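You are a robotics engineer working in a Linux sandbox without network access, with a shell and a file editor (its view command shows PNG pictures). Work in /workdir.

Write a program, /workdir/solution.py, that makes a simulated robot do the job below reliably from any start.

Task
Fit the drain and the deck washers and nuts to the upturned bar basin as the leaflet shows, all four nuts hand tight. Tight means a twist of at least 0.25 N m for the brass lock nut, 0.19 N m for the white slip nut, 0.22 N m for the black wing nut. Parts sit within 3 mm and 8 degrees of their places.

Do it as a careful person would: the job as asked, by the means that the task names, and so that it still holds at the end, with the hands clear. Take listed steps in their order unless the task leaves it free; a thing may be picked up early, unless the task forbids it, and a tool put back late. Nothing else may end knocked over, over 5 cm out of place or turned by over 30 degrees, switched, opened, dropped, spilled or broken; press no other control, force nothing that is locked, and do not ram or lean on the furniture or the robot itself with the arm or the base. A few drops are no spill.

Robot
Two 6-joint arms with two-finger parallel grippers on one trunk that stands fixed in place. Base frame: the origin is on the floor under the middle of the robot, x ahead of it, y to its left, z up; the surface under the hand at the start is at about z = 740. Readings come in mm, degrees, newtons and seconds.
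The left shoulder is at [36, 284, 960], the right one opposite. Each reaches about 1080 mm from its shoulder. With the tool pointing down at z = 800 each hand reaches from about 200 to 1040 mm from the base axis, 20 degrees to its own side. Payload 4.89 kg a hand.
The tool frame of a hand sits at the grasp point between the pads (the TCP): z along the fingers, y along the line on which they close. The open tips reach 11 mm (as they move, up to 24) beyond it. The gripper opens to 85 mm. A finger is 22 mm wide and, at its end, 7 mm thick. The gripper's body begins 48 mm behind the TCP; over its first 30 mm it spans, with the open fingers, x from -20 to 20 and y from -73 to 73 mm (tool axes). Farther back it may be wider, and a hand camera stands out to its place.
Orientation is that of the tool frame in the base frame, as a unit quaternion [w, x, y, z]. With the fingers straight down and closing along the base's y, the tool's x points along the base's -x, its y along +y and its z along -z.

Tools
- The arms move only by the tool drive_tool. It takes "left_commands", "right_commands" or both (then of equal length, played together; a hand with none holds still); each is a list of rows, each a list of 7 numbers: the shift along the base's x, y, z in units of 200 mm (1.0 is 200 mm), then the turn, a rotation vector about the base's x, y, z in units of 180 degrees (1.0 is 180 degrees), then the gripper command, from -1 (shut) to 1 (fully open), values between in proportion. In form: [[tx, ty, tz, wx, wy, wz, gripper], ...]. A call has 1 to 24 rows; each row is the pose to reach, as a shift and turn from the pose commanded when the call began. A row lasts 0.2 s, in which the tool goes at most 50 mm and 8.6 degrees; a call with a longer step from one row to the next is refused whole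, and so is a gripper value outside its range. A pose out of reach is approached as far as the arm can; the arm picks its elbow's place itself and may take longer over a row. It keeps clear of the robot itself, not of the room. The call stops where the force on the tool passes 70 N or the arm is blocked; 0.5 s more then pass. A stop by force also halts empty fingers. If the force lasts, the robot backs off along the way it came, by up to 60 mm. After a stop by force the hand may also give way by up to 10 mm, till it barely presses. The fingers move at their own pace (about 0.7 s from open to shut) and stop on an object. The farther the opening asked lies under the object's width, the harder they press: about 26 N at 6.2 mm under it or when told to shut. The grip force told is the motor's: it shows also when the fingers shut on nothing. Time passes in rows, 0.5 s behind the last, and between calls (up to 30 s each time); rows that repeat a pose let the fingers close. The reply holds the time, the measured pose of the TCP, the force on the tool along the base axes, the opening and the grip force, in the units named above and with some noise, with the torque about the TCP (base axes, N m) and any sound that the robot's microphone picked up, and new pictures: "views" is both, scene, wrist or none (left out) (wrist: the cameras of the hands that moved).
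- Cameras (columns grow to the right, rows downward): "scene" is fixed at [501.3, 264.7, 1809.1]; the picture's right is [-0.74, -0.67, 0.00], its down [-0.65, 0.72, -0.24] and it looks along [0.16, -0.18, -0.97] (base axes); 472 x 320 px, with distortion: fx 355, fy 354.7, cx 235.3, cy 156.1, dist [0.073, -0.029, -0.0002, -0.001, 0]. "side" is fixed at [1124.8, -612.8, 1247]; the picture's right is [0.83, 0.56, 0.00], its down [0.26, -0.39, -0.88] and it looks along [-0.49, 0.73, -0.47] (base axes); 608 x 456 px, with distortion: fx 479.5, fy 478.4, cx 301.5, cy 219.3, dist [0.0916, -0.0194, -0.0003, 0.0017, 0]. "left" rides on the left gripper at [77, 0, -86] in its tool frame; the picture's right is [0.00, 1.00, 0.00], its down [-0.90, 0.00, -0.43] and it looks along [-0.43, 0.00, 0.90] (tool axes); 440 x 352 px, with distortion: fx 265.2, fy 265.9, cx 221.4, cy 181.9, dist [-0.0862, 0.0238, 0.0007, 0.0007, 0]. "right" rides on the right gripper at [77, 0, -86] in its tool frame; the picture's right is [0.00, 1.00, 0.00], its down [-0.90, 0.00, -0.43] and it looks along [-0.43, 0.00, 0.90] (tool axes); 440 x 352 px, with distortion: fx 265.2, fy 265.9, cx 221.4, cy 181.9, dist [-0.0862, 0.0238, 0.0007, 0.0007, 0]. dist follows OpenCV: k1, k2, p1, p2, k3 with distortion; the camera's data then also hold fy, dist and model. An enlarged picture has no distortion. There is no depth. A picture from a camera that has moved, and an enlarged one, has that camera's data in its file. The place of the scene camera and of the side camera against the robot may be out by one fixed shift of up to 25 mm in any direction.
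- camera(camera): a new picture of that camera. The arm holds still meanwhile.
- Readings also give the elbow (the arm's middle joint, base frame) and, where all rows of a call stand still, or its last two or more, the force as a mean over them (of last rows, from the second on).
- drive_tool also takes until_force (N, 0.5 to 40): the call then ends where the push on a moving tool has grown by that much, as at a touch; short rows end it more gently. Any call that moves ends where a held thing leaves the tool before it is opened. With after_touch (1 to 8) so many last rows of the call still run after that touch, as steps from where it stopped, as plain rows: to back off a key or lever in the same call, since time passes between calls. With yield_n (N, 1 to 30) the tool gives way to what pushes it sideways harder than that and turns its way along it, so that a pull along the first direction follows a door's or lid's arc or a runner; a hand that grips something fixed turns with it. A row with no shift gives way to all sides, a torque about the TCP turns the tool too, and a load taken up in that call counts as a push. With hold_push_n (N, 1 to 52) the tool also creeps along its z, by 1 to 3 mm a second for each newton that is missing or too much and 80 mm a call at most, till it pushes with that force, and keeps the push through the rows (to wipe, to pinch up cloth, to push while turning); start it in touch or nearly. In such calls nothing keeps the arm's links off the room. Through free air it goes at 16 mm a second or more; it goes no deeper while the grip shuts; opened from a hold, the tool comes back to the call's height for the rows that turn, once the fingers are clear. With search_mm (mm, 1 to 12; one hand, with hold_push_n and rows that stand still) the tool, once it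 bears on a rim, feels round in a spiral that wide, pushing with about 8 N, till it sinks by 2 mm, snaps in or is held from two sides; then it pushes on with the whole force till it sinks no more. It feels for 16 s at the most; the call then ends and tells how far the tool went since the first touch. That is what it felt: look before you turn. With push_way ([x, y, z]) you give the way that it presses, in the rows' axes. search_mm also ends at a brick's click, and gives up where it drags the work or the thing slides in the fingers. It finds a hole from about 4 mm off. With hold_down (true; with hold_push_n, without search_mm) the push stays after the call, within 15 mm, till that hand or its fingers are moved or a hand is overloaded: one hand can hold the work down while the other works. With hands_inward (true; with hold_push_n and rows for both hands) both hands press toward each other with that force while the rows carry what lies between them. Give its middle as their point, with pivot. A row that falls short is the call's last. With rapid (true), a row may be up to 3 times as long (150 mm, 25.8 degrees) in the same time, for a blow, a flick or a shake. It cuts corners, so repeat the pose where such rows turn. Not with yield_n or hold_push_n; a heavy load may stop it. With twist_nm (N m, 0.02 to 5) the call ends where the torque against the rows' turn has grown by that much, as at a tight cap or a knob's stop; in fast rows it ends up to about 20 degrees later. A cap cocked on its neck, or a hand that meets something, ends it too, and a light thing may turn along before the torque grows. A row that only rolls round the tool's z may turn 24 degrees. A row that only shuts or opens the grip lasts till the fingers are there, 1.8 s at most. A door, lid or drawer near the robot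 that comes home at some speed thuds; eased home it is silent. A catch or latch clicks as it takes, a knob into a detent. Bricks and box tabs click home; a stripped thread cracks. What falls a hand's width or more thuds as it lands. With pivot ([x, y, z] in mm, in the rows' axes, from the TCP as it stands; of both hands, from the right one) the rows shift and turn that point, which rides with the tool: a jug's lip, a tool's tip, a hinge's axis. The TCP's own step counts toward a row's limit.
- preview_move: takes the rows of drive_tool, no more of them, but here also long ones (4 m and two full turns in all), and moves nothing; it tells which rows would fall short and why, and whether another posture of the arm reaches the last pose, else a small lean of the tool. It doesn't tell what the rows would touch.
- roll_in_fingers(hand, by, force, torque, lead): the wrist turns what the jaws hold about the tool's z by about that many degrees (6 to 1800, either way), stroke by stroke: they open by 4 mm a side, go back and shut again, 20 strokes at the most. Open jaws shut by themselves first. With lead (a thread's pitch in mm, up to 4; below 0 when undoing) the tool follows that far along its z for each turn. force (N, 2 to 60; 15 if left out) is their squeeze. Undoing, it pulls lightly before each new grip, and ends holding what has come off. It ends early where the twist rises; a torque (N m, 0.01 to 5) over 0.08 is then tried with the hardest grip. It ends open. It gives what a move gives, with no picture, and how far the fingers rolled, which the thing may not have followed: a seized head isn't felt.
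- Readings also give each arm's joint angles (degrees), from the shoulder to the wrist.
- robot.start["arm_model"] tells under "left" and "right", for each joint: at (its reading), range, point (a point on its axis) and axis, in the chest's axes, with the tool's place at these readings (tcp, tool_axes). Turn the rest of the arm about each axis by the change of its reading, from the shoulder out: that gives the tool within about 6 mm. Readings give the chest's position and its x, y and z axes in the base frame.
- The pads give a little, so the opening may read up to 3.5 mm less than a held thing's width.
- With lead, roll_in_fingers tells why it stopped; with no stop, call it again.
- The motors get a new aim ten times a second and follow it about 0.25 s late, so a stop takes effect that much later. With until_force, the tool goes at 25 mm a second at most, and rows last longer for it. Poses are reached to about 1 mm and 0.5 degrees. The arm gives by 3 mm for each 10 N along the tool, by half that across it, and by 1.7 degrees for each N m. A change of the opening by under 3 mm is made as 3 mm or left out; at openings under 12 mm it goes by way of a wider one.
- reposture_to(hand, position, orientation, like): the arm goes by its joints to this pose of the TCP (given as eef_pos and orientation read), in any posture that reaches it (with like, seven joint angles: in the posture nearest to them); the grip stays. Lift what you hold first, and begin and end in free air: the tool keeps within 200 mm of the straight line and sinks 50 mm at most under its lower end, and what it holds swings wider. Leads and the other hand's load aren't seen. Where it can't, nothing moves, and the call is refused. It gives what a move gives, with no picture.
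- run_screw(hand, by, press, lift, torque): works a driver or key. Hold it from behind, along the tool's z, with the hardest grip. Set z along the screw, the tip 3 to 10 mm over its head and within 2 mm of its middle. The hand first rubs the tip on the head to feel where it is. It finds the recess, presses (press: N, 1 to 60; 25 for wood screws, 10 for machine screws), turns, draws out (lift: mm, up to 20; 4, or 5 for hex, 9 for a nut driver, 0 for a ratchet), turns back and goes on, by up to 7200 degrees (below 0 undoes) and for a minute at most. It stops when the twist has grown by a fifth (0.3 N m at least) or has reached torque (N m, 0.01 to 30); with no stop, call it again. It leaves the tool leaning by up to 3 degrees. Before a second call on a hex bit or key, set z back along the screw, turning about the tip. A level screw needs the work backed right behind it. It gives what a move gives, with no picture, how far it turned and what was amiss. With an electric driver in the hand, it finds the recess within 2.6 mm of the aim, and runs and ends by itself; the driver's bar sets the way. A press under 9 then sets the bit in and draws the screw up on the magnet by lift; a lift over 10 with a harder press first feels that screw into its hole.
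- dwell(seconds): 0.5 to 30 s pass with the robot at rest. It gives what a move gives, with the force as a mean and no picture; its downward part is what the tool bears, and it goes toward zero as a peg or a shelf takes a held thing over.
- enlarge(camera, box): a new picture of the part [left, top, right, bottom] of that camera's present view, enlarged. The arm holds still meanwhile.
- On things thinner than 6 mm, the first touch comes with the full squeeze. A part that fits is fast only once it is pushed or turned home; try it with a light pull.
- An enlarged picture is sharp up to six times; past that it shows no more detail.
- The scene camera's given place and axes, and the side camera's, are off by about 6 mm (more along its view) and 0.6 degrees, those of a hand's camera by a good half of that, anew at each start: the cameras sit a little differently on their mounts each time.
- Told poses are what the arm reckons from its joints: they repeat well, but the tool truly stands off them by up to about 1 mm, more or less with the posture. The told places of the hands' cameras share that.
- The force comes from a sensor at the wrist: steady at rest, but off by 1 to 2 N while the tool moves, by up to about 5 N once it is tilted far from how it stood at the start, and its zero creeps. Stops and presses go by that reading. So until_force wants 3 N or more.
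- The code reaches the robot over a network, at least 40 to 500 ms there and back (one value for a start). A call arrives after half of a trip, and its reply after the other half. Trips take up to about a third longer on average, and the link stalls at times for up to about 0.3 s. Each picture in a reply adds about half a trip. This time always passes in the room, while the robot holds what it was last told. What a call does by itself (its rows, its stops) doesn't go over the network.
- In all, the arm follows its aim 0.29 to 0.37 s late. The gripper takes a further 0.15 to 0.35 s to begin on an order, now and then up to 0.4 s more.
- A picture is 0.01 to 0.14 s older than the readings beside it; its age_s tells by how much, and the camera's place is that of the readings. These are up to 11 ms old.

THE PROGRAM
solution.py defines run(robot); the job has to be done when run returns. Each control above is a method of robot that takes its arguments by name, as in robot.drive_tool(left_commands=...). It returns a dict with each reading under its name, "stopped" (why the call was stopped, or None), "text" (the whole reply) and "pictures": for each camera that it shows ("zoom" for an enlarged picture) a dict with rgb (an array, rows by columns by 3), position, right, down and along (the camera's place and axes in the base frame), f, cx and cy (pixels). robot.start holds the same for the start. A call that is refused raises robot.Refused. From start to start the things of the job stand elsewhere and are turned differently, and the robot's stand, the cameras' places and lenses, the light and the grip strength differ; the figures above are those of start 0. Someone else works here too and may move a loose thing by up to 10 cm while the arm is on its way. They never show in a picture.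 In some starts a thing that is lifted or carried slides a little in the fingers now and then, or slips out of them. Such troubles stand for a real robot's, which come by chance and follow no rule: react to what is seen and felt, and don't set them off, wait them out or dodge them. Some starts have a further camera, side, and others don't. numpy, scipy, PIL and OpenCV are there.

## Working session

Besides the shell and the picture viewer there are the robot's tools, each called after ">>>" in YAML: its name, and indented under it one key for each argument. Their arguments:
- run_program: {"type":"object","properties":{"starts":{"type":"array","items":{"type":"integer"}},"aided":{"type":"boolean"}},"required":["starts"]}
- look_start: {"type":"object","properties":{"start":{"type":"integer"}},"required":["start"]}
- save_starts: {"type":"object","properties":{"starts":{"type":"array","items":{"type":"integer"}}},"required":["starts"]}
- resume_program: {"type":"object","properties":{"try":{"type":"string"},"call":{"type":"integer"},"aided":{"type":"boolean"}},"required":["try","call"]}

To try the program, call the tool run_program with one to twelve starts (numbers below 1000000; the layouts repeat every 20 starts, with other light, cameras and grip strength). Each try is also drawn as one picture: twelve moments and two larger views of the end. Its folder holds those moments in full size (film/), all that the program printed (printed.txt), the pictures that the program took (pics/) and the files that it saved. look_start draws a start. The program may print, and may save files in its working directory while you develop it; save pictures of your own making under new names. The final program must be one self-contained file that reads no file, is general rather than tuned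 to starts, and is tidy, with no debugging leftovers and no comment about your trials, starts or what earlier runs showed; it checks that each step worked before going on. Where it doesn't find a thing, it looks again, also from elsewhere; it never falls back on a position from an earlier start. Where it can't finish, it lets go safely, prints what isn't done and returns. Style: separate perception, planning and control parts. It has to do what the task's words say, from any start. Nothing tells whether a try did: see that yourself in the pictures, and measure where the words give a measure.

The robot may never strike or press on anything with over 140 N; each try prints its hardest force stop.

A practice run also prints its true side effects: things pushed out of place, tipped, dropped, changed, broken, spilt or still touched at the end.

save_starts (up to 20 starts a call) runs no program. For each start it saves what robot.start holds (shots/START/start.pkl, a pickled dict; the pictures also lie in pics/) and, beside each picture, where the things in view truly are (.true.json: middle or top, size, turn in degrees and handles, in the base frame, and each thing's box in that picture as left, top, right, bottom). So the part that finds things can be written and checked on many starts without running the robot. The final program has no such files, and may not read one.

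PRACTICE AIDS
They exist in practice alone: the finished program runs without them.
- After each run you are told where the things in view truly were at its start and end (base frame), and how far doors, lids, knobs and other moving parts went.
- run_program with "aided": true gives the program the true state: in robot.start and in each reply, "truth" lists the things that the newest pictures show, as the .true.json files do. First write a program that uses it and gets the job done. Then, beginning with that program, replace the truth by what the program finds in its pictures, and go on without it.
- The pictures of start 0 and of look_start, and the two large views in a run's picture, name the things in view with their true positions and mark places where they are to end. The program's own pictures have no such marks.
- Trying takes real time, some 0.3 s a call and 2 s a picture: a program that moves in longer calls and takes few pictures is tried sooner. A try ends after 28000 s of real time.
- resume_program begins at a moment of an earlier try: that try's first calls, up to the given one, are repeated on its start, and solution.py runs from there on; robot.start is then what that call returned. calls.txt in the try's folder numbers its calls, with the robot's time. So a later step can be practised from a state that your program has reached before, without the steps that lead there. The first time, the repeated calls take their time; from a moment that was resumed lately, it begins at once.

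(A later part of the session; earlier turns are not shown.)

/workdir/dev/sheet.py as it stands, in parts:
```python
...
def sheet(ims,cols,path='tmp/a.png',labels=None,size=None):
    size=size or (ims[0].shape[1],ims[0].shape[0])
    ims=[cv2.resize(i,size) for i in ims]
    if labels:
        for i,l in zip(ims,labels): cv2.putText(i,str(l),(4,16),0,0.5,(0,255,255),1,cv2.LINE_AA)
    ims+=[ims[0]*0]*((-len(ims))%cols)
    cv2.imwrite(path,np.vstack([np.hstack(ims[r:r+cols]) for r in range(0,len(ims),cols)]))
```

```bash
cd /workdir && cat src/60_fitter.py dev/dbg.py dev/build.sh dev/last.sh dev/pics.py dev/lib.py dev/e10.py
```

```text
class Fitter(Workbench):
    """Takes the parts and puts them on their posts."""

    def post_of(self, step):
        if step.post is SHANK:
            return self.scene.shanks[step.shank]
        return next(ring for ring in [self.scene.drain] + self.scene.fitted if ring.kind is step.post)

    def choose(self, step):
        """A part for this step, the arm to take it with, and how."""
        post = self.post_of(step)
        parts = sorted((ring for ring in self.scene.loose if ring.kind is step.kind),
                       key=lambda ring: flat_distance(ring.centre, post.centre))
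        for pitch, ring in product(PITCHES, parts):
            for arm in self.arms_by_nearness(ring.centre):
                grasp = plan_grasp(self.scene, arm.kinematics, ring, pitch)
                if grasp and plan_seat(self.scene, arm.kinematics, as_gripped(ring.kind, pitch), post, step):
                    return ring, arm, grasp
        raise Trouble(f"no way was found to take the {step.kind.name} to its place")

    def take(self, ring, arm, grasp):
        """Look at a part from close by, grip it and lift it."""
        kind = ring.kind
        self.travel(arm, grasp_pose(ring, grasp.yaw, grasp.pitch).shifted(HOVER * ring.axis))
        arm.set_gap(grasp.opening)
        view = arm.look_at(ring.centre, kind.radius + 16.0)
        seen = measure_ring(view, ring, 12.0, 2.0, 10.0)
        debug("hover", kind.name, arm.side, grasp, seen and (seen.centre, seen.tilt, seen.support))
        if seen is None:
            raise Trouble(f"the {kind.name} is not where it was")
        if seen.tilt < 4.0:
            seen.axis = UP
        pose = grasp_pose(seen, grasp.yaw, grasp.pitch)
        arm.move(pose.shifted(20.0 * seen.axis))
        if arm.feel(pose.shifted(5.0 * seen.axis), 5.0, 4.0) or arm.feel(pose.shifted(-2.5 * bool(kind.offset) * seen.axis), 3.0, 1.0) \
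                and (arm.pose.p - pose.p) @ seen.axis > 2.0:
            raise Trouble(f"the fingers met something on their way to the {kind.name}")
        show(arm, "down")
        arm.set_gap(kind.width - 8.0)
        debug("closed", arm.gap, arm.squeeze, arm.force)
        arm.held = Ring(kind, arm.pose.to_local(seen.centre), seen.axis @ arm.pose.R)
        debug("expect", arm.held.centre, arm.held.axis)
        self.scene.loose.remove(ring)
        arm.move(pose.shifted(35.0 * UP), 20.0)
        self.check_hold(arm)

    def check_hold(self, arm):
        """Measure how the part sits in the fingers."""
        kind = arm.held.kind
        view = arm.look_at(arm.holding().centre, kind.radius + 10.0)
        seen = measure_ring(view, arm.holding(), 8.0, 2.0, 8.0, any_tint=True)
        if seen is None:
            raise Trouble(f"the {kind.name} is not in the fingers")
        arm.held = Ring(kind, arm.pose.to_local(seen.centre), seen.axis @ arm.pose.R)
        debug("held", arm.held.centre, arm.held.axis * 57.3, seen.support, "gap", arm.gap, arm.squeeze)

    def line_up(self, arm, step):
        """Bring the held part over its post.  Gives the post as seen, the yaw and the lowest height."""
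        post = self.post_of(step)
        plan = plan_seat(self.scene, arm.kinematics, arm.held, post, step)
        if plan is None:
            raise Trouble(f"the {step.kind.name} can't be put on as it is held")
        yaw, low = plan
        self.travel(arm, sighting_pose(self.scene, arm.kinematics, arm.held, post, step, yaw))
        seen = measure_ring(arm.look_at(post.centre, post.kind.edges[0] + 14.0), post, 12.0, 0.3)
        debug("post", yaw, low, post.centre, seen and (seen.centre, seen.support))
        if seen is None:
            raise Trouble(f"the {post.kind.name} is not where it was")
        post.centre = seen.centre
        self.check_hold(arm)
        arm.move(over_post(self.scene, arm.held, post, step.entry + 18.0, yaw))
        arm.move(over_post(self.scene, arm.held, post, step.entry + 5.0, yaw))
        return post, yaw, low

    def lower(self, arm, step, post, yaw, low):
        """Take the held part down its post by feel, rubbing it over what it catches on."""
        past = 4.0 if step.kind.offset or low < step.seat + 1.0 else 0.0
        goal = over_post(self.scene, arm.held, post, low - past, yaw)
        for _ in range(4):
            touched = arm.feel(goal, 3.5, 1.25)
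            height = arm.holding().foot[2] - self.scene.floor
            show(arm, f"lowered to {height:.1f}")
            if not touched or height <= step.carry:
                return
            arm.drive([arm.aim] * 2, hold_push_n=5.0, search_mm=2.5, push_way=[0.0, 0.0, -1.0])
            show(arm, f"searched {arm.holding().foot[2] - self.scene.floor:.1f}")
            if arm.aim.p[2] < goal.p[2] + 1.0:
                return
            goal = arm.aim.shifted((goal.p[2] - arm.aim.p[2]) * UP)
        raise Trouble(f"the {step.kind.name} does not go on")

    def let_go(self, arm):
        """Open the fingers and lift them clear of the part."""
        ring = arm.holding()
        arm.set_gap(ring.kind.width + 9.0)
        arm.held = None
        return ring

    def put_on(self, arm, step):
        post, yaw, low = self.line_up(arm, step)
        self.lower(arm, step, post, yaw, low)
        ring = self.let_go(arm)
        clear = max(step.entry + 12.0, ring.centre[2] - self.scene.floor + 25.0)
        arm.move(arm.aim.shifted((self.scene.floor + clear + ring.kind.depth - ring.centre[2]) * UP), 20.0)
        top = self.scene.floor + step.seat + step.kind.height + (7.5 if step.twist else 0.0)
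        fitted = Ring(step.kind, np.r_[post.centre[:2], top])
        self.scene.fitted.append(fitted)
        return fitted

    def choose_strokes(self, step, nut):
        for pitch, arm in product(TURNING_PITCHES, self.arms_by_nearness(nut.centre)):
            strokes = plan_strokes(self.scene, arm.kinematics, nut, step, pitch)
            if strokes:
                return arm, strokes
        raise Trouble(f"no hand can turn the {nut.kind.name}")

    def turn(self, arm, strokes, nut, start, by, rate, **options):
        """Swing the hand round the nut by this angle, following its thread if it is gripped.
        Gives the yaw reached and whether something ended the stroke."""
        lead = THREAD_PITCH / 360.0 * (by < 0)
        count = int(np.ceil(abs(by) / rate))
        stopped = arm.follow([strokes.pose(nut.centre + lead * angle * UP, start + angle)
                              for angle in by * np.arange(1, count + 1) / count], **options)
        done = by / 2 + wrap(arm.aim.yaw - start - by / 2)
        nut.centre = nut.centre + lead * done * UP
        return start + done, stopped is not None

    def twist_on(self, arm, nut):
        """The torque about the nut's axis that the wrist feels at rest."""
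        arm.rest()
        return float(arm.torque[2] + np.cross(arm.pose.p - nut.centre, arm.force)[2] / 1000.0)

    def screw_down(self, step, nut):
        arm, strokes = self.choose_strokes(step, nut)
        debug(arm.side, strokes.pitch, strokes.first, strokes.last)
        yaw = (strokes.first + strokes.last) / 2
        pose = strokes.pose(nut.centre, yaw)
        self.travel(arm, pose.shifted(-45.0 * pose.R[:, 2]))
        arm.set_gap(strokes.opening)
        view = arm.look_at(nut.centre, nut.kind.radius + 14.0)
        seen = measure_ring(view, nut, 10.0, 3.0, 5.0, any_tint=True)
        debug("nut", nut.centre, seen and (seen.centre, seen.tilt, seen.support)); truth(self, nut.kind.name)
        if seen is not None:
            nut.centre = seen.centre
        if nut.kind is WING_NUT:
            yaw = strokes.first - (strokes.first - wing_heading(view, nut)[0]) % 180.0
        arm.move(strokes.pose(nut.centre, arm.aim.yaw), 15.0)
        here = (strokes.first + strokes.last) / 2
        fast = 22.0 if strokes.pitch == 0.0 else 8.0
        for stroke in range(30):
            if abs(yaw - here) > 0.5:
                arm.follow([strokes.pose(nut.centre, a) for a in np.linspace(here, yaw, int(abs(yaw - here) / fast) + 2)[1:]])
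            arm.set_gap(nut.kind.width - 8.0)
            here, stiff = self.turn(arm, strokes, nut, yaw, min(-1.0, strokes.last - yaw), min(fast, 12.0), twist_nm=0.15)
            show(arm, f"stroke {stroke} top {nut.centre[2]:.1f}")
            if hasattr(self, "spy_nut"): arm.look_at(nut.centre, 45); truth(self, nut.kind.name)
            if stiff:
                return arm, strokes, here
            arm.set_gap(strokes.opening)
            yaw = strokes.first

import pickle, base64, time
np.set_printoptions(precision=2,suppress=True,linewidth=220)
def _fmt(a):
    if isinstance(a,(float,np.floating)): return f'{a:.2f}'
    if isinstance(a,(tuple,list)): return '('+', '.join(_fmt(x) for x in a)+')'
    return str(a)
_N=[0,0.0]
def debug(*a): print(f'[{_N[0]} {_N[1]:.0f}s]',*map(_fmt,a))
class Spy:
    def __init__(s,r): s.r=r; s.start=r.start; s.Refused=r.Refused; s.truth={}
    def __getattr__(s,n):
        f=getattr(s.r,n)
        def g(**k):
            o=f(**k); _N[0]+=1; _N[1]=o.get('time_s',_N[1]); s.last=o
            for t in o.get('truth',[]) or []: s.truth[t['name']]=t
            for l in o['text'].split('\n'):
                if any(w in l for w in ('sound','heard','micro','crack','thud','click')): debug('TEXT',l)
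            return o
        return g
def save_state(b,name):
    st=dict(n=_N[0],scene=[(k,v) for k,v in [('drain',rs(b.scene.drain)),('shanks',[rs(r) for r in b.scene.shanks]),('loose',[rs(r) for r in b.scene.loose]),('fitted',[rs(r) for r in b.scene.fitted]),('rails',[(rs(r),y) for r,y in b.scene.rails])]],
        arms=[dict(c=a.correction,aim=(a.aim.p,a.aim.R),gap=a.asked_gap,held=a.held and rs(a.held)) for a in b.arms],
        start={k:v for k,v in b.start0.items() if k!='pictures'},pics={s:{k:(v if k!='rgb' else v.shape) for k,v in b.start0['pictures'][s].items()} for s in ('left','right')})
    pickle.dump(st,open(f'state_{name}.pkl','wb')); debug('STATE',name)
def rs(r): return (r.kind.name,r.centre,r.axis,r.support,r.wings)
KINDS={k.name:k for k in list(PART_COUNTS)+[DRAIN,SHANK]}
def ur(t): return Ring(KINDS[t[0]],*t[1:])
def make(robot,cls=None):
    cls=cls or Fitter; spy=Spy(robot)
    if 'STATE' not in globals():
        b=cls(spy); b.start0=robot.start; return b
    st=pickle.loads(base64.b64decode(STATE)); now=robot.start
    s0=dict(st['start']); s0['pictures']={s:dict(p,rgb=np.zeros(p['rgb'],np.uint8)) for s,p in st['pics'].items()}
    spy.start=s0; b=cls(spy); b.start0=s0; _N[0]=st['n']; sc=dict(st['scene'])
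    b.scene.drain=ur(sc['drain'])
    for k in ('shanks','loose','fitted'): setattr(b.scene,k,[ur(t) for t in sc[k]])
    b.scene.rails=[(ur(r),y) for r,y in sc['rails']]
    r=spy.dwell(seconds=0.5)
    for a,d in zip(b.arms,st['arms']):
        a._read(r); a.correction=d['c']; a.aim=Pose(*d['aim']); a.asked_gap=d['gap']; a.held=d['held'] and ur(d['held'])
    return b
def show(a,tag=''): debug(tag,'p',a.pose.p,'yaw',a.pose.yaw,'F',a.force,'T',a.torque,'gap',a.gap,a.squeeze,(a.reply['stopped'] or '')[:110])
def truth(b,word): debug('TRUTH',[(t['centre'],t['yaw'],t['tilt']) for t in b.arms[0].robot.last.get('truth',[]) if word in t['name']])
#!/bin/bash
# usage: build.sh X.py [state.pkl]
cd /workdir; cat src/[0-8]*.py dev/dbg.py dev/$1 > solution.py
if [ -n "$2" ]; then echo "STATE='$(base64 -w0 $2)'" >> solution.py; python3 -c "
import pickle;print('resume at call',pickle.load(open('$2','rb'))['n'])"; fi
python3 -m py_compile solution.py
#!/bin/bash
# usage: last.sh START  -> folder of the newest try of that start
ls -d /workdir/runs/*_start$1 | tail -1
import sys,glob,os
from sheet import *
d=sys.argv[1]; fs=sorted(glob.glob(d+'/pics/*zoom.png'))
sel=eval('fs['+sys.argv[2]+']') if len(sys.argv)>2 else fs[-12:]
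cols=int(sys.argv[3]) if len(sys.argv)>3 else 6
w=min(440,1584//cols)
sheet([cv2.imread(f) for f in sel],cols,labels=[os.path.basename(f).split('_')[0] for f in sel],size=(w,w*4//5))
import sys,glob,pickle,time,json,base64
exec(''.join(open(f).read() for f in sorted(glob.glob('/workdir/src/[0-8]*.py')))+open('/workdir/dev/dbg.py').read())
from sheet import sheet
class Fake:
    Refused=Exception
    def __init__(s,st): s.start=st
    def dwell(s,**k): return s.start
def load(path):
    global STATE
    STATE=base64.b64encode(open(path,'rb').read()); st=pickle.load(open(path,'rb'))
    return make(Fake(st['start']))
def picture(png):
    d=json.load(open(png.replace('.png','.json'))); d['rgb']=cv2.imread(png)[...,::-1]; return d
def tr(b,arm,post,size=45):
    arm.look_at(post.centre,size)
    debug('   true',[(x['name'][:9],x['centre'],x['yaw'],x['tilt']) for x in arm.robot.last['truth'] if flat_distance(x['centre'],post.centre)<20])
def run(robot):
    b=make(robot); b.spy_nut=1
    for step in LEAFLET[4:]:
        ring,arm,g=b.choose(step)
        b.take(ring,arm,g); save_state(b,'held%d'%LEAFLET.index(step))
        nut=b.put_on(arm,step); tr(b,arm,b.scene.drain); save_state(b,'on%d'%LEAFLET.index(step))
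        if step.twist:
            arm,strokes,yaw=b.screw_down(step,nut)
            for i in range(8):
                t=b.twist_on(arm,nut); show(arm,'twist %.2f'%t); tr(b,arm,nut)
                if t>0.9: break
                yaw,_=b.turn(arm,strokes,nut,yaw,-6,3)
            arm.set_gap(strokes.opening); debug('free',b.twist_on(arm,nut))
            arm.move(arm.aim.shifted(-50*arm.aim.R[:,2])); tr(b,arm,nut)
```

View /workdir/start0/pics/000_scene.png

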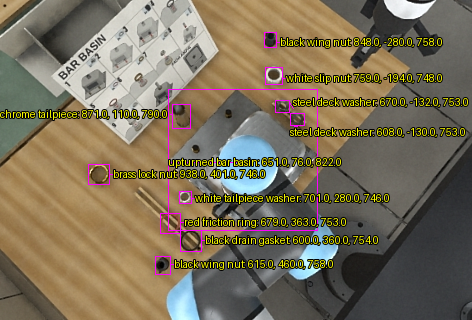

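View /workdir/start0/pics/000_side.png

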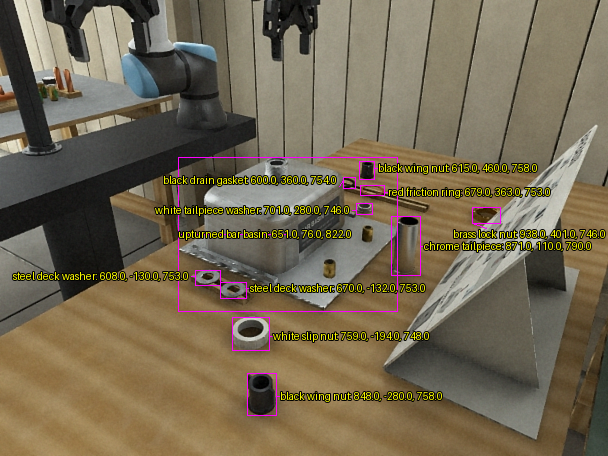

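```bash
cd /workdir && ls runs | tail -50; ls runs/019_start4 | head -40; ls shots/0 shots/0/pics; cat shots/0/pics/000_scene.true.json | head -c 3500; cat dev/list.py dev/sheet.py dev/e9.py dev/e7.py
```

```text
002_start0
003_start0
004_start1
005_start100
005_start101
005_start102
005_start103
005_start104
005_start105
005_start106
005_start107
005_start108
005_start109
006_start110
006_start111
006_start112
006_start113
006_start114
006_start115
006_start116
006_start117
006_start118
006_start119
007_start1
008_start1
008_start19
008_start3
009_start1
009_start19
009_start3
010_start1
010_start4
011_start1
011_start4
012_start4
013_start4
014_start4
015_start4
016_start4
017_start4
018_start4
019_start4
020_start4
021_start4
calls.txt
film
film.png
pics
printed.txt
solution.py
state_held4.pkl
state_held5.pkl
state_held6.pkl
state_held7.pkl
state_held8.pkl
state_held9.pkl
state_on4.pkl
state_on5.pkl
state_on6.pkl
state_on7.pkl
state_on8.pkl
state_on9.pkl
shots/0:
pics
start.pkl

shots/0/pics:
000_left.json
000_left.png
000_left.true.json
000_right.json
000_right.png
000_right.true.json
000_scene.json
000_scene.png
000_scene.true.json
000_side.json
000_side.png
000_side.true.json
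{"time_s": 0.0, "things": [{"name": "upturned bar basin", "centre": [651.0, 76.0, 822.0], "size": [320.0, 330.0, 164.0], "yaw": 91.0, "tilt": 0, "foot_top_z": [740.0, 904.0], "box": [168, 89, 317, 230]}, {"name": "black drain gasket", "centre": [600.0, 360.0, 754.0], "size": [58.0, 58.0, 4.0], "yaw": -90.0, "tilt": 0, "foot_top_z": [752.0, 756.0], "box": [180, 230, 201, 251]}, {"name": "red friction ring", "centre": [679.0, 363.0, 753.0], "size": [58.0, 58.0, 2.0], "yaw": -90.0, "tilt": 0, "foot_top_z": [752.0, 754.0], "box": [160, 213, 180, 233]}, {"name": "white tailpiece washer", "centre": [701.0, 280.0, 746.0], "size": [36.0, 36.0, 12.0], "yaw": 177.0, "tilt": 0, "foot_top_z": [740.0, 752.0], "box": [179, 191, 191, 203]}, {"name": "chrome tailpiece", "centre": [871.0, 110.0, 790.0], "size": [42.0, 42.0, 100.0], "yaw": 54.0, "tilt": 0, "foot_top_z": [740.0, 840.0], "box": [172, 104, 190, 128]}, {"name": "steel deck washer", "centre": [608.0, -130.0, 753.0], "size": [42.0, 42.0, 2.0], "yaw": -90.0, "tilt": 0, "foot_top_z": [752.0, 754.0], "box": [290, 113, 304, 125]}, {"name": "steel deck washer", "centre": [670.0, -132.0, 753.0], "size": [42.0, 42.0, 2.0], "yaw": -86.0, "tilt": 0, "foot_top_z": [752.0, 754.0], "box": [275, 100, 289, 112]}, {"name": "brass lock nut", "centre": [938.0, 401.0, 746.0], "size": [57.0, 57.0, 13.0], "yaw": 95.0, "tilt": 0, "foot_top_z": [740.0, 753.0], "box": [88, 164, 109, 184]}, {"name": "white slip nut", "centre": [759.0, -194.0, 748.0], "size": [54.0, 54.0, 17.0], "yaw": -61.0, "tilt": 0, "foot_top_z": [740.0, 757.0], "box": [265, 67, 282, 84]}, {"name": "black wing nut", "centre": [615.0, 460.0, 758.0], "size": [44.0, 36.0, 36.0], "yaw": 126.0, "tilt": 0, "foot_top_z": [740.0, 776.0], "box": [155, 256, 170, 274]}, {"name": "black wing nut",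 "centre": [848.0, -280.0, 758.0], "size": [44.0, 36.0, 36.0], "yaw": -3.0, "tilt": 0, "foot_top_z": [740.0, 776.0], "box": [264, 32, 276, 47]}]}import pickle, json
ab={'upturned bar basin':'B','black drain gasket':'gask','red friction ring':'red','white tailpiece washer':'tpw','chrome tailpiece':'tp','steel deck washer':'dw','brass lock nut':'lock','white slip nut':'slip','black wing nut':'wing'}
for i in range(20):
    T={}
    for c in ['scene','left','right','side']:
        for t in json.load(open(f'shots/{i}/pics/000_{c}.true.json'))['things']:
            T[(t['name'],tuple(t['centre']))]=t
    print(i, ' '.join(f"{ab.get(t['name'],t['name'])}({t['centre'][0]:.0f},{t['centre'][1]:.0f},{t['centre'][2]:.0f}"+(f",y{t['yaw']:.0f}" if 'basin' in t['name'] else '')+(f",TILT{t['tilt']}" if t['tilt'] else '')+")" for t in T.values()))
import cv2,numpy as np
def sheet(ims,cols,path='tmp/a.png',labels=None,size=None):
    size=size or (ims[0].shape[1],ims[0].shape[0])
    ims=[cv2.resize(i,size) for i in ims]
    if labels:
        for i,l in zip(ims,labels): cv2.putText(i,str(l),(4,16),0,0.5,(0,255,255),1,cv2.LINE_AA)
    ims+=[ims[0]*0]*((-len(ims))%cols)
    cv2.imwrite(path,np.vstack([np.hstack(ims[r:r+cols]) for r in range(0,len(ims),cols)]))
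def tr(b,arm,post,size=45):
    arm.look_at(post.centre,size)
    return [(x['centre'],x['yaw'],x['tilt']) for x in arm.robot.last['truth'] if flat_distance(x['centre'],post.centre)<20]
def run(robot):
    b=make(robot); arm=b.arms[0]; post=b.scene.drain; gap=49.5
    def at(z,yaw): return hand_at(np.r_[post.centre[:2],z],tool_axes(yaw),[0,0,tip_reach(gap)])
    tip=lambda: arm.pose.p[2]-tip_reach(arm.gap)
    arm.move(at(930,0)); arm.set_gap(gap); debug(tr(b,arm,post))
    for yaw in (0,90,0,90):
        arm.move(at(910,yaw)); arm.move(at(898,yaw))
        hit=arm.feel(at(869,yaw),4,1.5); debug('touch',yaw,hit,tip(),arm.force,arm.gap,tr(b,arm,post))
        for f in (10,20):
            arm.drive([arm.aim]*8,hold_push_n=f); debug('  push',f,tip(),arm.force,arm.reply['stopped'],tr(b,arm,post))
        arm.move(at(910,yaw),10); debug('  after',tr(b,arm,post))
def run(robot):
    b=make(robot); arm=b.arms[0]; step=LEAFLET[2]; post=b.post_of(step)
    arm.feel(over_post(b.scene,arm.held,post,10,0),3.5,1.25); show(arm,'felt'); arm.rest(); show(arm,'rest')
    def tr():
        arm.look_at(post.centre+[0,0,10],30)
        t=[t for t in arm.robot.last['truth'] if 'wing' in t['name'] and flat_distance(t['centre'],post.centre)<20]
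        debug('   true',[(x['foot_top_z'],x['yaw']) for x in t])
    tr()
    z0=arm.aim.p[2]
    def at(yaw,z): return hand_for(arm.held,np.r_[post.centre[:2],z-(z0-top)],yaw)
    top=arm.holding().centre[2]
    yaw=0; z=z0
    def turn(by,rate,lead=2.0,**k):
        nonlocal yaw,z
        n=int(np.ceil(abs(by)/rate)); ps=[at(yaw+by*(i+1)/n,z+lead*by/360*(i+1)/n) for i in range(n)]
        st=arm.drive(ps,**k); d=wrap(arm.aim.yaw-yaw-by)+by; yaw+=d; z+=lead*d/360; return st
    turn(-90,10,twist_nm=0.15); arm.rest(); show(arm,'first'); tr()
    for i in range(14):
        arm.set_gap(54); turn(90-yaw,22.5,0); arm.set_gap(22)
        if i==0: arm.rest(); show(arm,'regrip')
        st=turn(-180,10,twist_nm=0.15); arm.rest(); show(arm,'stroke%d'%i); tr()
        if st: break
    save_state(b,'seated')
    for i in range(14):
        if yaw<-150: break
        turn(-8,4); arm.rest(); show(arm,'more')
        if i%2: tr()
```

```bash
cd /workdir && python3 dev/list.py; ls pics runs/002_start0/pics | head -30; cat runs/019_start4/printed.txt | cut -c1-220 | head -120
```

```text
0 B(651,76,822,y91) gask(600,360,754) red(679,363,753) tpw(701,280,746) tp(871,110,790) dw(608,-130,753) dw(670,-132,753) lock(938,401,746) slip(759,-194,748) wing(615,460,758) wing(848,-280,758)
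1 B(730,91,822,y-94) gask(600,360,754) red(698,358,753) tpw(518,303,746) tp(610,-204,790) dw(608,-130,753) dw(676,-130,753) lock(779,513,746) slip(633,-337,748) wing(620,507,758) wing(748,-233,758)
2 B(811,-79,822,y-91) gask(650,210,754) red(749,206,753) tpw(781,159,746) tp(850,-309,790) dw(658,-280,753) dw(726,-280,753) lock(651,392,746) slip(650,-390,748) wing(578,170,758) wing(920,-422,758)
3 B(718,96,822,y98) gask(600,360,754) red(690,360,753) tpw(707,479,754,TILT29) tp(645,-323,790) dw(608,-130,753) dw(676,-130,753) lock(738,498,746) slip(723,-210,748) wing(856,351,758) wing(897,-234,758)
4 B(775,69,822,y-81) gask(645,307,754) red(740,310,753) tpw(557,351,746) tp(848,-267,790) dw(658,-180,753) dw(726,-180,753) lock(754,443,746) slip(775,-327,748) wing(853,442,758) wing(864,-195,758)
5 B(788,-61,822,y-91) gask(641,215,754) red(736,210,753) tpw(562,59,746) tp(560,-282,790) dw(658,-280,753) dw(729,-276,753) lock(709,294,746) slip(678,-513,748) wing(900,161,758) wing(809,-458,758)
6 B(673,-61,822,y-95) gask(600,210,754) red(697,211,753) tpw(811,372,746) tp(559,-367,790) dw(608,-280,753) dw(672,-283,753) lock(892,352,746) slip(777,-512,748) wing(836,154,758) wing(812,-374,758)
7 B(695,160,822,y-90) gask(600,410,754) red(690,410,753) tpw(547,405,753,TILT25) tp(813,-256,790) dw(608,-80,753) dw(671,-79,753) lock(720,534,746) slip(911,-108,748) wing(751,357,758) wing(790,-78,758)
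8 B(709,157,822,y93) gask(637,410,754) red(740,410,753) tpw(775,445,746) tp(812,-65,790) dw(658,-80,753) dw(726,-80,753) lock(877,483,746) slip(912,-169,748) wing(660,526,758) wing(582,-177,758)
9 B(681,90,822,y-175) gask(600,360,754) red(740,360,753) tpw(528,323,746) tp(848,-157,790) dw(611,-128,753) dw(676,-130,753) lock(659,534,746) slip(805,-293,748) wing(804,463,758) wing(664,-254,758)
10 B(698,76,822,y-83) gask(600,310,754) red(686,314,753) tpw(615,432,746) tp(741,-198,790) dw(616,-177,753) dw(676,-180,753) lock(636,522,746) slip(766,-327,748) wing(834,369,758) wing(829,-207,758)
11 B(806,82,822,y-87) gask(650,310,754) red(740,310,753) tpw(647,448,746) tp(665,-287,790) dw(653,-179,753) dw(726,-180,753) lock(751,427,746) slip(816,-178,748) wing(672,526,758) wing(876,-337,758)
12 B(705,137,822,y-90) gask(600,410,754) red(752,413,753) tpw(554,398,752,TILT24) tp(624,-250,790) dw(609,-84,753) dw(676,-80,753) lock(692,496,746) slip(883,-261,748) wing(501,490,758) wing(842,-85,758)
13 B(653,95,822,y-89) gask(600,360,754) red(712,362,753) tpw(751,541,746) tp(630,-230,790) dw(608,-130,753) dw(676,-130,753) lock(526,495,746) slip(802,-162,748) wing(885,364,758) wing(732,-251,758)
14 B(805,-59,822,y-96) gask(647,207,754) red(766,210,753) tpw(914,199,746) tp(842,-372,790) dw(655,-275,753) dw(725,-277,753) lock(556,198,746) slip(796,-528,748) wing(721,421,758) wing(883,-284,758)
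15 B(680,102,822,y-90) gask(591,362,754) red(668,361,753) tpw(497,315,746) tp(872,-107,790) dw(608,-130,753) dw(676,-130,753) lock(536,567,746) slip(784,-266,748) wing(867,372,758) wing(632,-268,758)
16 B(789,72,822,y173) gask(650,310,754) red(740,310,753) tpw(819,429,746) tp(613,-336,790) dw(658,-180,753) dw(726,-180,753) lock(980,432,746) slip(876,-168,748) wing(729,473,758) wing(825,-279,758)
17 B(674,43,822,y-86) gask(600,310,754) red(697,311,753) tpw(915,390,746) tp(626,-345,790) dw(608,-180,753) dw(676,-180,753) lock(681,508,746) slip(914,-246,748) wing(697,431,758) wing(502,-186,758)
18 B(760,122,822,y170) gask(649,361,754) red(756,364,753) tpw(779,510,746) tp(571,-151,790) dw(658,-130,753) dw(726,-130,753) lock(646,463,746) slip(758,-229,748) wing(596,548,758) wing(737,-330,758)
19 B(742,102,822,y-83) gask(650,360,754) red(740,360,753) tpw(746,345,760,TILT1) tp(805,-154,790) dw(655,-126,753) dw(726,-130,753) lock(714,468,746) slip(882,-244,748) wing(866,461,758) wing(560,-223,758)
pics:

runs/002_start0/pics:
000_left.json
000_left.png
000_right.json
000_right.png
000_scene.json
000_scene.png
000_side.json
000_side.png
001_zoom.json
001_zoom.png
002_left.json
002_left.png
003_zoom.json
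003_zoom.png
004_zoom.json
004_zoom.png
005_zoom.json
005_zoom.png
006_zoom.json
006_zoom.png
007_zoom.json
007_zoom.png
008_zoom.json
008_zoom.png
[67 96s] hover black drain gasket left Grasp(yaw=np.float64(0.0), pitch=0.0, opening=15.2, cost=np.float64(-0.3911320675254424)) ([644.31 307.8  755.88], 1.43, 0.88)
[70 102s] down p [645.1 282.7 775.7] yaw 0.00 F [-0.3 -0.2 -0.3] T [-0.06 -0.05  0.01] gap 14.80 0.10 stopped in row 8 (left hand): the force on the tool changed by as much as was asked; the commanded pose now li
[71 103s] closed 7.60 37.10 [-0.2  0.2 -0.6]
[71 103s] expect [ 0.75 25.14 19.77] [ 0. -0. -1.]
[73 104s] held [ 0.45 25.66 19.66] [  1.06  -0.5  -57.29] 0.72 gap 7.60 36.90
[73 104s] STATE held4
[75 108s] post 0.00 167.00 [816.19  74.92 901.  ] ([816.29  75.36 901.17], 1.00)
[76 108s] held [ 0.41 25.66 19.73] [  1.36  -0.71 -57.28] 0.69 gap 7.60 37.10
[79 113s] lowered to 164.9 p [817.6  50.  928.8] yaw 0.12 F [-1.3  0.6  1.9] T [-0.03 -0.12  0.02] gap 7.60 37.20 
[82 115s]    true ((black dra, (817.00, 74.00, 880.00), -87.00, 18))
[82 115s] STATE on4
[85 122s] hover red friction ring left Grasp(yaw=np.float64(0.0), pitch=0.0, opening=72.0, cost=np.float64(-6.5)) ([739.5  310.4  754.48], 0.27, 0.93)
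[88 127s] down p [739.7 310.8 768.1] yaw 0.00 F [-0.2  0.6 -0.3] T [-0.07 -0.02  0.04] gap 72.50 0.10 
[89 129s] closed 58.00 35.50 [-0.6  0.6 -0.6]
[89 129s] expect [-0.07  0.37 13.82] [-0.  0. -1.]
[91 130s] held [ 0.41  0.41 13.55] [  0.07  -0.21 -57.3 ] 0.91 gap 58.00 35.60
[91 130s] STATE held5
[93 135s] post 0.00 138.00 [816.29  75.36 901.17] ([816.3   75.21 901.36], 1.00)
[94 135s] held [ 0.33  0.39 13.73] [  0.17  -0.25 -57.3 ] 0.92 gap 58.00 36.00
[97 142s] lowered to 151.1 p [816.9  74.5 906.8] yaw 0.00 F [0.2 0.5 1. ] T [-0.08 -0.01  0.03] gap 58.00 35.70 stopped in row 17 (left hand): the force on the tool changed by as much as was asked; the commanded pose now
[98 148s] searched 144.9 p [818.2  75.7 900.6] yaw -1.26 F [ 0.2  0.6 -0.4] T [-0.12 -0.01  0.  ] gap 58.00 36.40 stopped in row 2 (left hand): it sank and bears again, or is held from two sides; the commanded pose is no
[99 149s] lowered to 144.8 p [818.2  75.9 900.5] yaw -1.26 F [-0.1  0.9  0.4] T [-0.13  0.    0.01] gap 58.00 36.20 stopped in row 4 (left hand): the force on the tool changed by as much as was asked; the commanded pose 
[100 157s] searched 140.7 p [815.6  75.5 896.4] yaw -1.83 F [0.6 0.4 0.1] T [-0.11  0.    0.01] gap 58.00 36.20 stopped in row 2 (left hand): it sank and bears again, or is held from two sides; the commanded pose is now 
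[101 158s] lowered to 140.7 p [815.6  75.5 896.4] yaw -1.83 F [-0.2  0.6  0.7] T [-0.08 -0.02  0.01] gap 58.00 36.90 stopped in row 3 (left hand): the force on the tool changed by as much as was asked; the commanded pose
[104 161s]    true ((black dra, (816.00, 75.00, 877.00), -86.00, 4), (red frict, (816.00, 75.00, 880.00), -92.00, 4))
[104 161s] STATE on5
[107 169s] hover brass lock nut left Grasp(yaw=np.float64(0.0), pitch=0.0, opening=71.0, cost=np.float64(-6.5)) ([754.13 442.88 753.48], 0.24, 0.91)
[110 173s] down p [754.3 442.8 763.9] yaw 0.00 F [-0.1  0.1  0.1] T [-0.01 -0.02  0.03] gap 71.70 0.00 
[111 175s] closed 56.30 36.30 [-0.6  0.3  0.7]
[111 175s] expect [ 0.15  0.1  10.52] [ 0. -0. -1.]
[113 177s] held [ 0.33  0.44 10.57] [  0.33   0.08 -57.3 ] 0.85 gap 56.30 35.80
[113 177s] STATE held6
[115 182s] post 0.00 134.00 [816.3   75.21 901.36] ([816.08  75.15 901.51], 1.00)
[116 182s] held [ 0.34  0.44 10.49] [  0.05   0.17 -57.3 ] 0.78 gap 56.30 35.80
[119 190s] lowered to 143.4 p [816.5  75.  906.9] yaw 0.00 F [ 0.5 -0.2  0.2] T [0.02 0.1  0.05] gap 56.30 35.50 stopped in row 23 (left hand): the force on the tool changed by as much as was asked; the commanded pose no
[122 193s]    true ((black dra, (817.00, 75.00, 877.00), -86.00, 4), (red frict, (816.00, 75.00, 880.00), -92.00, 4), (brass loc, (817.00, 75.00, 889.00), -143.00, 0))
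[122 193s] STATE on6
[122 193s] left 0.00 110.00 -130.00
[125 196s] nut [816.08  75.15 894.5 ] ([816.3   75.13 896.1 ], 0.13, 0.79)
[125 196s] TRUTH (((817.00, 75.00, 889.00), -143.00, 0))
[128 203s] stroke 0 top 895.4 p [816.8  75.5 905.9] yaw -130.10 F [ 4.7  1.8 -0.1] T [-0.1   0.02  0.09] gap 56.80 36.80 
[129 203s] TRUTH (((817.00, 75.00, 888.00), 97.00, 0))
[133 214s] stroke 1 top 894.1 p [816.7  74.7 904.4] yaw -130.20 F [ 0.9  1.3 -0.5] T [-0.11  0.12  0.08] gap 56.00 32.00 
[134 214s] TRUTH (((817.00, 75.00, 887.00), -143.00, 0))
[138 226s] stroke 2 top 892.8 p [816.3  74.7 903. ] yaw -129.84 F [1.8 0.4 0. ] T [0.   0.2  0.08] gap 56.80 36.40 
[139 226s] TRUTH (((817.00, 75.00, 886.00), -23.00, 0))
[143 240s] stroke 3 top 891.8 p [816.6  75.1 902.2] yaw -70.30 F [ 0.8  1.2 -0.2] T [-0.15  0.08 -0.09] gap 56.80 36.10 stopped in row 16 (left hand): the torque grew by the amount asked; the commanded pose is now the me
[144 240s] TRUTH (((817.00, 75.00, 884.00), 157.00, 0))
[145 241s] twist -0.09 p [816.6  75.1 902.3] yaw -70.21 F [0.6 1.4 0. ] T [-0.16  0.07 -0.09] gap 56.80 36.30 
[146 241s]    true ((black dra, (817.00, 75.00, 874.00), -91.00, 0), (red frict, (817.00, 75.00, 877.00), -136.00, 0), (brass loc, (817.00, 75.00, 884.00), 157.00, 0))
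[148 244s] twist 0.15 p [816.7  75.1 902.2] yaw -75.78 F [-0.5 -0.3  0.3] T [ 0.03 -0.1   0.15] gap 56.80 36.20 
[149 244s]    true ((black dra, (817.00, 75.00, 874.00), -96.00, 0), (red frict, (817.00, 75.00, 877.00), -141.00, 0), (brass loc, (817.00, 75.00, 884.00), 151.00, 0))
[151 246s] twist 0.16 p [816.6  75.1 902.2] yaw -81.65 F [ 1.9 -0.6 -0.2] T [0.05 0.31 0.16] gap 56.80 36.30 
[152 246s]    true ((black dra, (817.00, 75.00, 874.00), -102.00, 0), (red frict, (817.00, 75.00, 877.00), -147.00, 0), (brass loc, (817.00, 75.00, 884.00), 146.00, 0))
[154 249s] twist 0.14 p [816.7  75.1 902.1] yaw -87.73 F [-0.7  1.   0.2] T [-0.11 -0.06  0.14] gap 56.80 36.00 
[155 249s]    true ((black dra, (817.00, 75.00, 874.00), -108.00, 0), (red frict, (817.00, 75.00, 877.00), -153.00, 0), (brass loc, (817.00, 75.00, 884.00), 139.00, 0))
[157 251s] twist 0.19 p [816.6  75.1 902.1] yaw -93.81 F [ 2.6  0.4 -0.1] T [-0.07  0.34  0.19] gap 56.80 36.40 
[158 251s]    true ((black dra, (817.00, 75.00, 874.00), -114.00, 0), (red frict, (817.00, 75.00, 877.00), -159.00, 0), (brass loc, (817.00, 75.00, 884.00), 133.00, 0))
[160 254s] twist 0.19 p [816.6  75.1 902.1] yaw -99.41 F [ 1.9 -0.2  0.5] T [-0.01  0.29  0.19] gap 56.80 36.00 
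[161 254s]    true ((black dra, (817.00, 75.00, 874.00), -120.00, 0), (red frict, (817.00, 75.00, 877.00), -165.00, 0), (brass loc, (817.00, 75.00, 884.00), 128.00, 0))
[163 257s] twist 0.17 p [816.6  75.1 902. ] yaw -105.69 F [ 1.5 -0.5  0.6] T [0.05 0.18 0.17] gap 56.80 36.10 
[164 257s]    true ((black dra, (817.00, 75.00, 874.00), -126.00, 0), (red frict, (817.00, 75.00, 877.00), -171.00, 0), (brass loc, (817.00, 75.00, 884.00), 122.00, 0))
[166 259s] twist 0.18 p [816.6  75.1 902. ] yaw -111.60 F [ 1.8 -0.1  0.7] T [0.01 0.22 0.18] gap 56.80 36.30 
[167 259s]    true ((black dra, (817.00, 75.00, 874.00), -132.00, 0), (red frict, (817.00, 75.00, 877.00), -177.00, 0), (brass loc, (817.00, 75.00, 884.00), 116.00, 0))
[170 263s] free 0.01
[172 264s]    true ((black dra, (817.00, 75.00, 874.00), -138.00, 0), (red frict, (817.00, 75.00, 877.00), 177.00, 0), (brass loc, (817.00, 75.00, 884.00), 110.00, 0))
[175 272s] hover white tailpiece washer left Grasp(yaw=np.float64(0.0), pitch=0.0, opening=44.0, cost=np.float64(-6.5)) ([556.86 351.35 752.71], 0.17, 0.98)
[178 276s] down p [556.8 351.5 770.3] yaw 0.11 F [0.1 0.1 0.4] T [-0.01  0.04  0.03] gap 44.00 0.10 
[179 278s] closed 31.60 30.60 [-0.2 -0.3  0.5]
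[179 278s] expect [-0.03 -0.12 17.69] [-0. -0. -1.]
[181 279s] held [ 0.12  0.46 18.  ] [ -0.07  -0.09 -57.3 ] 0.94 gap 31.60 30.30
[181 279s] STATE held7
[183 284s] post 0.00 161.00 [816.08  75.15 901.51] ([816.18  75.25 901.68], 1.00)
[184 284s] held [-0.03  0.43 18.21] [  0.1   -0.07 -57.3 ] 0.90 gap 31.60 30.90
[187 289s] lowered to 161.6 p [816.5  74.6 931.8] yaw 0.11 F [0.  0.2 0.5] T [-0.01 -0.02  0.06] gap 31.60 31.00 stopped in row 10 (left hand): the force on the tool changed by as much as was asked; the commanded pose no
[190 291s]    true ((black dra, (817.00, 75.00, 874.00), -138.00, 0), (red frict, (817.00, 75.00, 877.00), 177.00, 0), (white tai, (817.00, 74.00, 907.00), -112.00, 0), (brass loc, (817.00, 75.00, 884.00), 110.00, 0))
[190 291s] STATE on7
[194 301s] hover chrome tailpiece right Grasp(yaw=np.float64(0.0), pitch=-12.0, opening=51.0, cost=np.float64(-6.5)) ([ 847.41 -266.49  839.44], 0.30, 0.98)
[197 306s] down p [ 847.4 -266.6  836.4] yaw 0.00 F [1.1 0.2 0.2] T [-0.04  0.16  0.02] gap 51.20 0.10 
[198 308s] closed 38.10 35.80 [1.1 0.3 0.7]
[198 308s] expect [ 0.63  0.11 -2.98] [ 0.21  0.   -0.98]
[200 309s] held [ 0.66  0.44 -3.33] [ 11.62   0.19 -56.11] 0.97 gap 38.10 36.10
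[200 309s] STATE held8
[202 314s] post -120.00 165.00 [816.18  75.25 913.  ] ([816.42  74.22 912.9 ], 0.76)
[203 314s] held [ 0.51  0.38 -3.2 ] [ 11.51   0.13 -56.13] 0.95 gap 38.10 35.90
[206 321s] lowered to 164.6 p [ 815.9   74.5 1001.4] yaw -119.83 F [0.8 0.5 0.7] T [-0.04  0.1   0.03] gap 38.10 36.30 stopped in row 14 (right hand): the force on the tool changed by as much as was asked; the commanded 
[209 324s]    true ((black dra, (817.00, 75.00, 874.00), -138.00, 0), (red frict, (817.00, 75.00, 877.00), 177.00, 0), (white tai, (816.00, 74.00, 907.00), -111.00, 0), (chrome ta, (816.00, 74.00, 955.00), -117.00, 0), (
[209 324s] STATE on8
[212 332s] hover white slip nut right Grasp(yaw=np.float64(0.0), pitch=-12.0, opening=68.0, cost=np.float64(-6.5)) ([ 774.61 -327.26  756.88], 0.26, 0.91)
[215 337s] down p [ 777.  -327.8  767. ] yaw -0.10 F [0.8 0.6 0.3] T [-0.07  0.08  0.04] gap 68.00 0.00 
[216 339s] closed 53.20 32.70 [0.9 0.2 0.6]
[216 339s] expect [ 0.18  0.56 10.59] [ 0.21 -0.   -0.98]
[218 340s] held [-0.4   0.34 10.7 ] [ 12.15  -0.24 -56.  ] 0.85 gap 53.20 32.70
[218 340s] STATE held9
[221 348s] post -140.00 193.00 [ 816.42   74.22 1005.  ] ([ 815.9    73.81 1004.84], 0.92)
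[222 348s] held [-0.07  0.38 10.25] [ 11.56  -0.14 -56.12] 0.82 gap 53.20 32.80
[227 365s] lowered to 192.5 p [814.2  73.  959.6] yaw -139.91 F [1.2 0.4 0.4] T [-0.07  0.16  0.03] gap 53.20 32.50 
[230 368s]    true ((black dra, (817.00, 75.00, 874.00), -138.00, 0), (red frict, (817.00, 75.00, 877.00), 177.00, 0), (white tai, (817.00, 75.00, 907.00), -110.00, 0), (chrome ta, (817.00, 75.00, 955.00), -116.00, 0), (
[230 368s] STATE on9
[230 368s] left 48.00 70.00 -70.00
[234 379s] nut [815.9   73.81 917.5 ] None
[234 379s] TRUTH (((817.00, 75.00, 912.00), -64.00, 0))
[237 386s] stroke 0 top 917.1 p [813.9  82.4 923.8] yaw -69.85 F [ 1.3  8.2 -1.6] T [-0.23 -0.48 -0.15] gap 54.00 36.00 
[238 386s] TRUTH (((817.00, 75.00, 911.00), -135.00, 0))
[242 398s] stroke 1 top 916.3 p [813.8  82.8 922.3] yaw -70.06 F [-1.4  8.9 -1.3] T [-0.4   0.1  -0.07] gap 54.00 36.00 
[243 398s] TRUTH (((817.00, 75.00, 910.00), 84.00, 0))
[247 411s] stroke 2 top 915.6 p [814.   82.5 922. ] yaw -69.79 F [ 3.   7.3 -1.7] T [-0.41  0.16 -0.11] gap 53.20 28.70 
[248 411s] TRUTH (((817.00, 75.00, 909.00), -56.00, 0))
[252 423s] stroke 3 top 914.8 p [814.   82.4 921. ] yaw -70.10 F [ 3.6  6.  -1.9] T [-0.4   0.24 -0.01] gap 53.20 32.80 
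[253 423s] TRUTH (((817.00, 75.00, 909.00), 164.00, 0))
[257 436s] stroke 4 top 914.0 p [813.7  82.8 920.7] yaw -69.95 F [ 0.   7.8 -1.3] T [-0.32  0.1  -0.08] gap 54.00 35.90 
[258 436s] TRUTH (((817.00, 75.00, 908.00), 24.00, 0))
[262 449s] stroke 5 top 913.2 p [813.6  82.8 919.9] yaw -70.05 F [-0.5  8.7 -1.8] T [-0.41  0.08 -0.06] gap 54.00 35.80 
[263 449s] TRUTH (((817.00, 75.00, 907.00), -116.00, 0))
[267 462s] stroke 6 top 912.4 p [814.3  82.  918.8] yaw -69.97 F [ 3.7  8.1 -1.5] T [-0.33  0.03 -0.07] gap 53.50 35.50 
[268 462s] TRUTH (((817.00, 75.00, 906.00), 104.00, 0))
[272 475s] stroke 7 top 911.7 p [814.1  82.2 917.6] yaw -70.01 F [ 3.3  8.5 -1.6] T [-0.38  0.01 -0.07] gap 52.90 28.90 
[273 475s] TRUTH (((817.00, 75.00, 905.00), -37.00, 0))
[277 488s] stroke 8 top 910.9 p [814.   82.  916.5] yaw -69.92 F [ 3.4  8.8 -1.9] T [-0.46  0.04 -0.1 ] gap 53.50 35.90 
[278 488s] TRUTH (((817.00, 75.00, 904.00), -177.00, 0))
```

```bash
cd /workdir && ls runs/002_start0/pics runs/001* runs/001*/pics 2>/dev/null | tr '\n' ' '; cat runs/002_start0/calls.txt | head -30; cd dev && python3 -c "
from sheet import *
import glob
fs=[f'shots/{i}/pics/000_scene.png' for i in range(0,20)]
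sheet([cv2.imread(f) for f in fs],5,labels=list(range(20)),size=(354,240))
"
```

```text
runs/002_start0/pics: 000_left.json 000_left.png 000_right.json 000_right.png 000_scene.json 000_scene.png 000_side.json 000_side.png 001_zoom.json 001_zoom.png 002_left.json 002_left.png 003_zoom.json 003_zoom.png 004_zoom.json 004_zoom.png 005_zoom.json 005_zoom.png 006_zoom.json 006_zoom.png 007_zoom.json 007_zoom.png 008_zoom.json 008_zoom.png 1 0.1 s enlarge
2 2.7 s drive_tool
3 3.0 s enlarge
4 3.3 s enlarge
5 3.5 s enlarge
6 3.9 s enlarge
7 4.2 s enlarge
8 4.5 s enlarge
```

View /workdir/tmp/a.png

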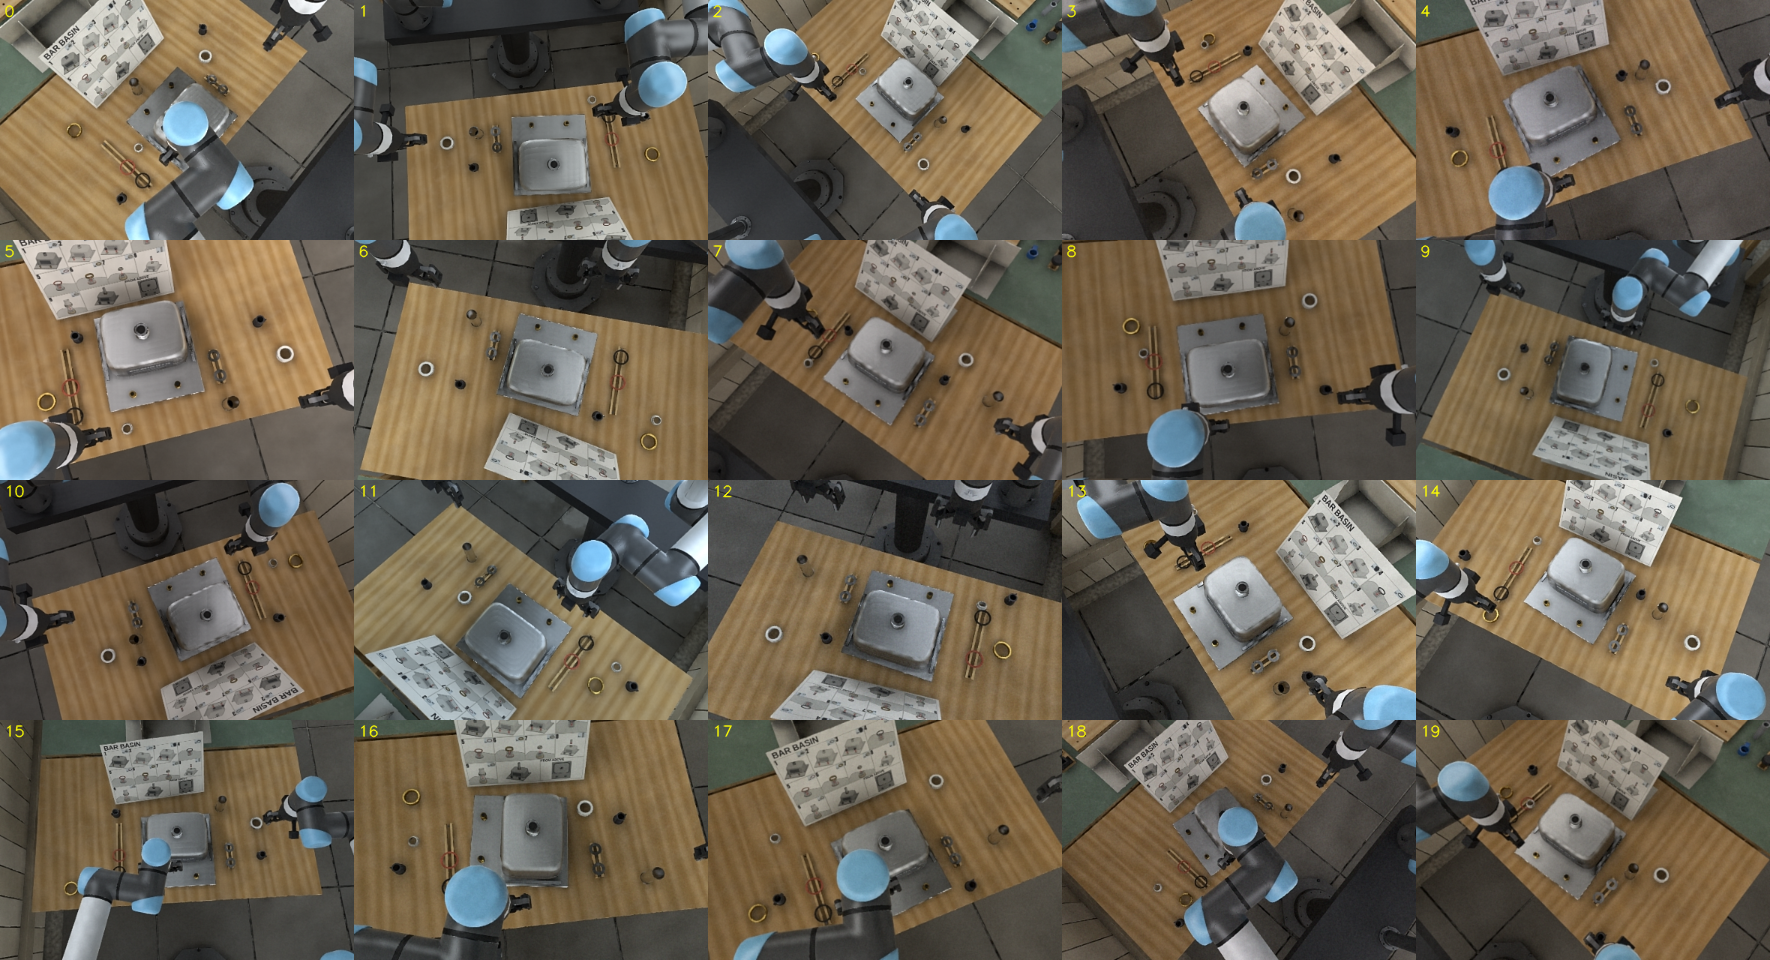

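```bash
cd /workdir/dev && python3 -c "
from sheet import *
fs=[f'runs/002_start0/pics/00{i}_zoom.png' for i in range(3,9)]
ims=[cv2.imread(f) for f in fs]; print([i.shape for i in ims])
sheet(ims,3,size=(560,448))
"
```

```text
[(351, 440, 3), (351, 440, 3), (351, 440, 3), (351, 440, 3), (351, 440, 3), (351, 440, 3)]
```

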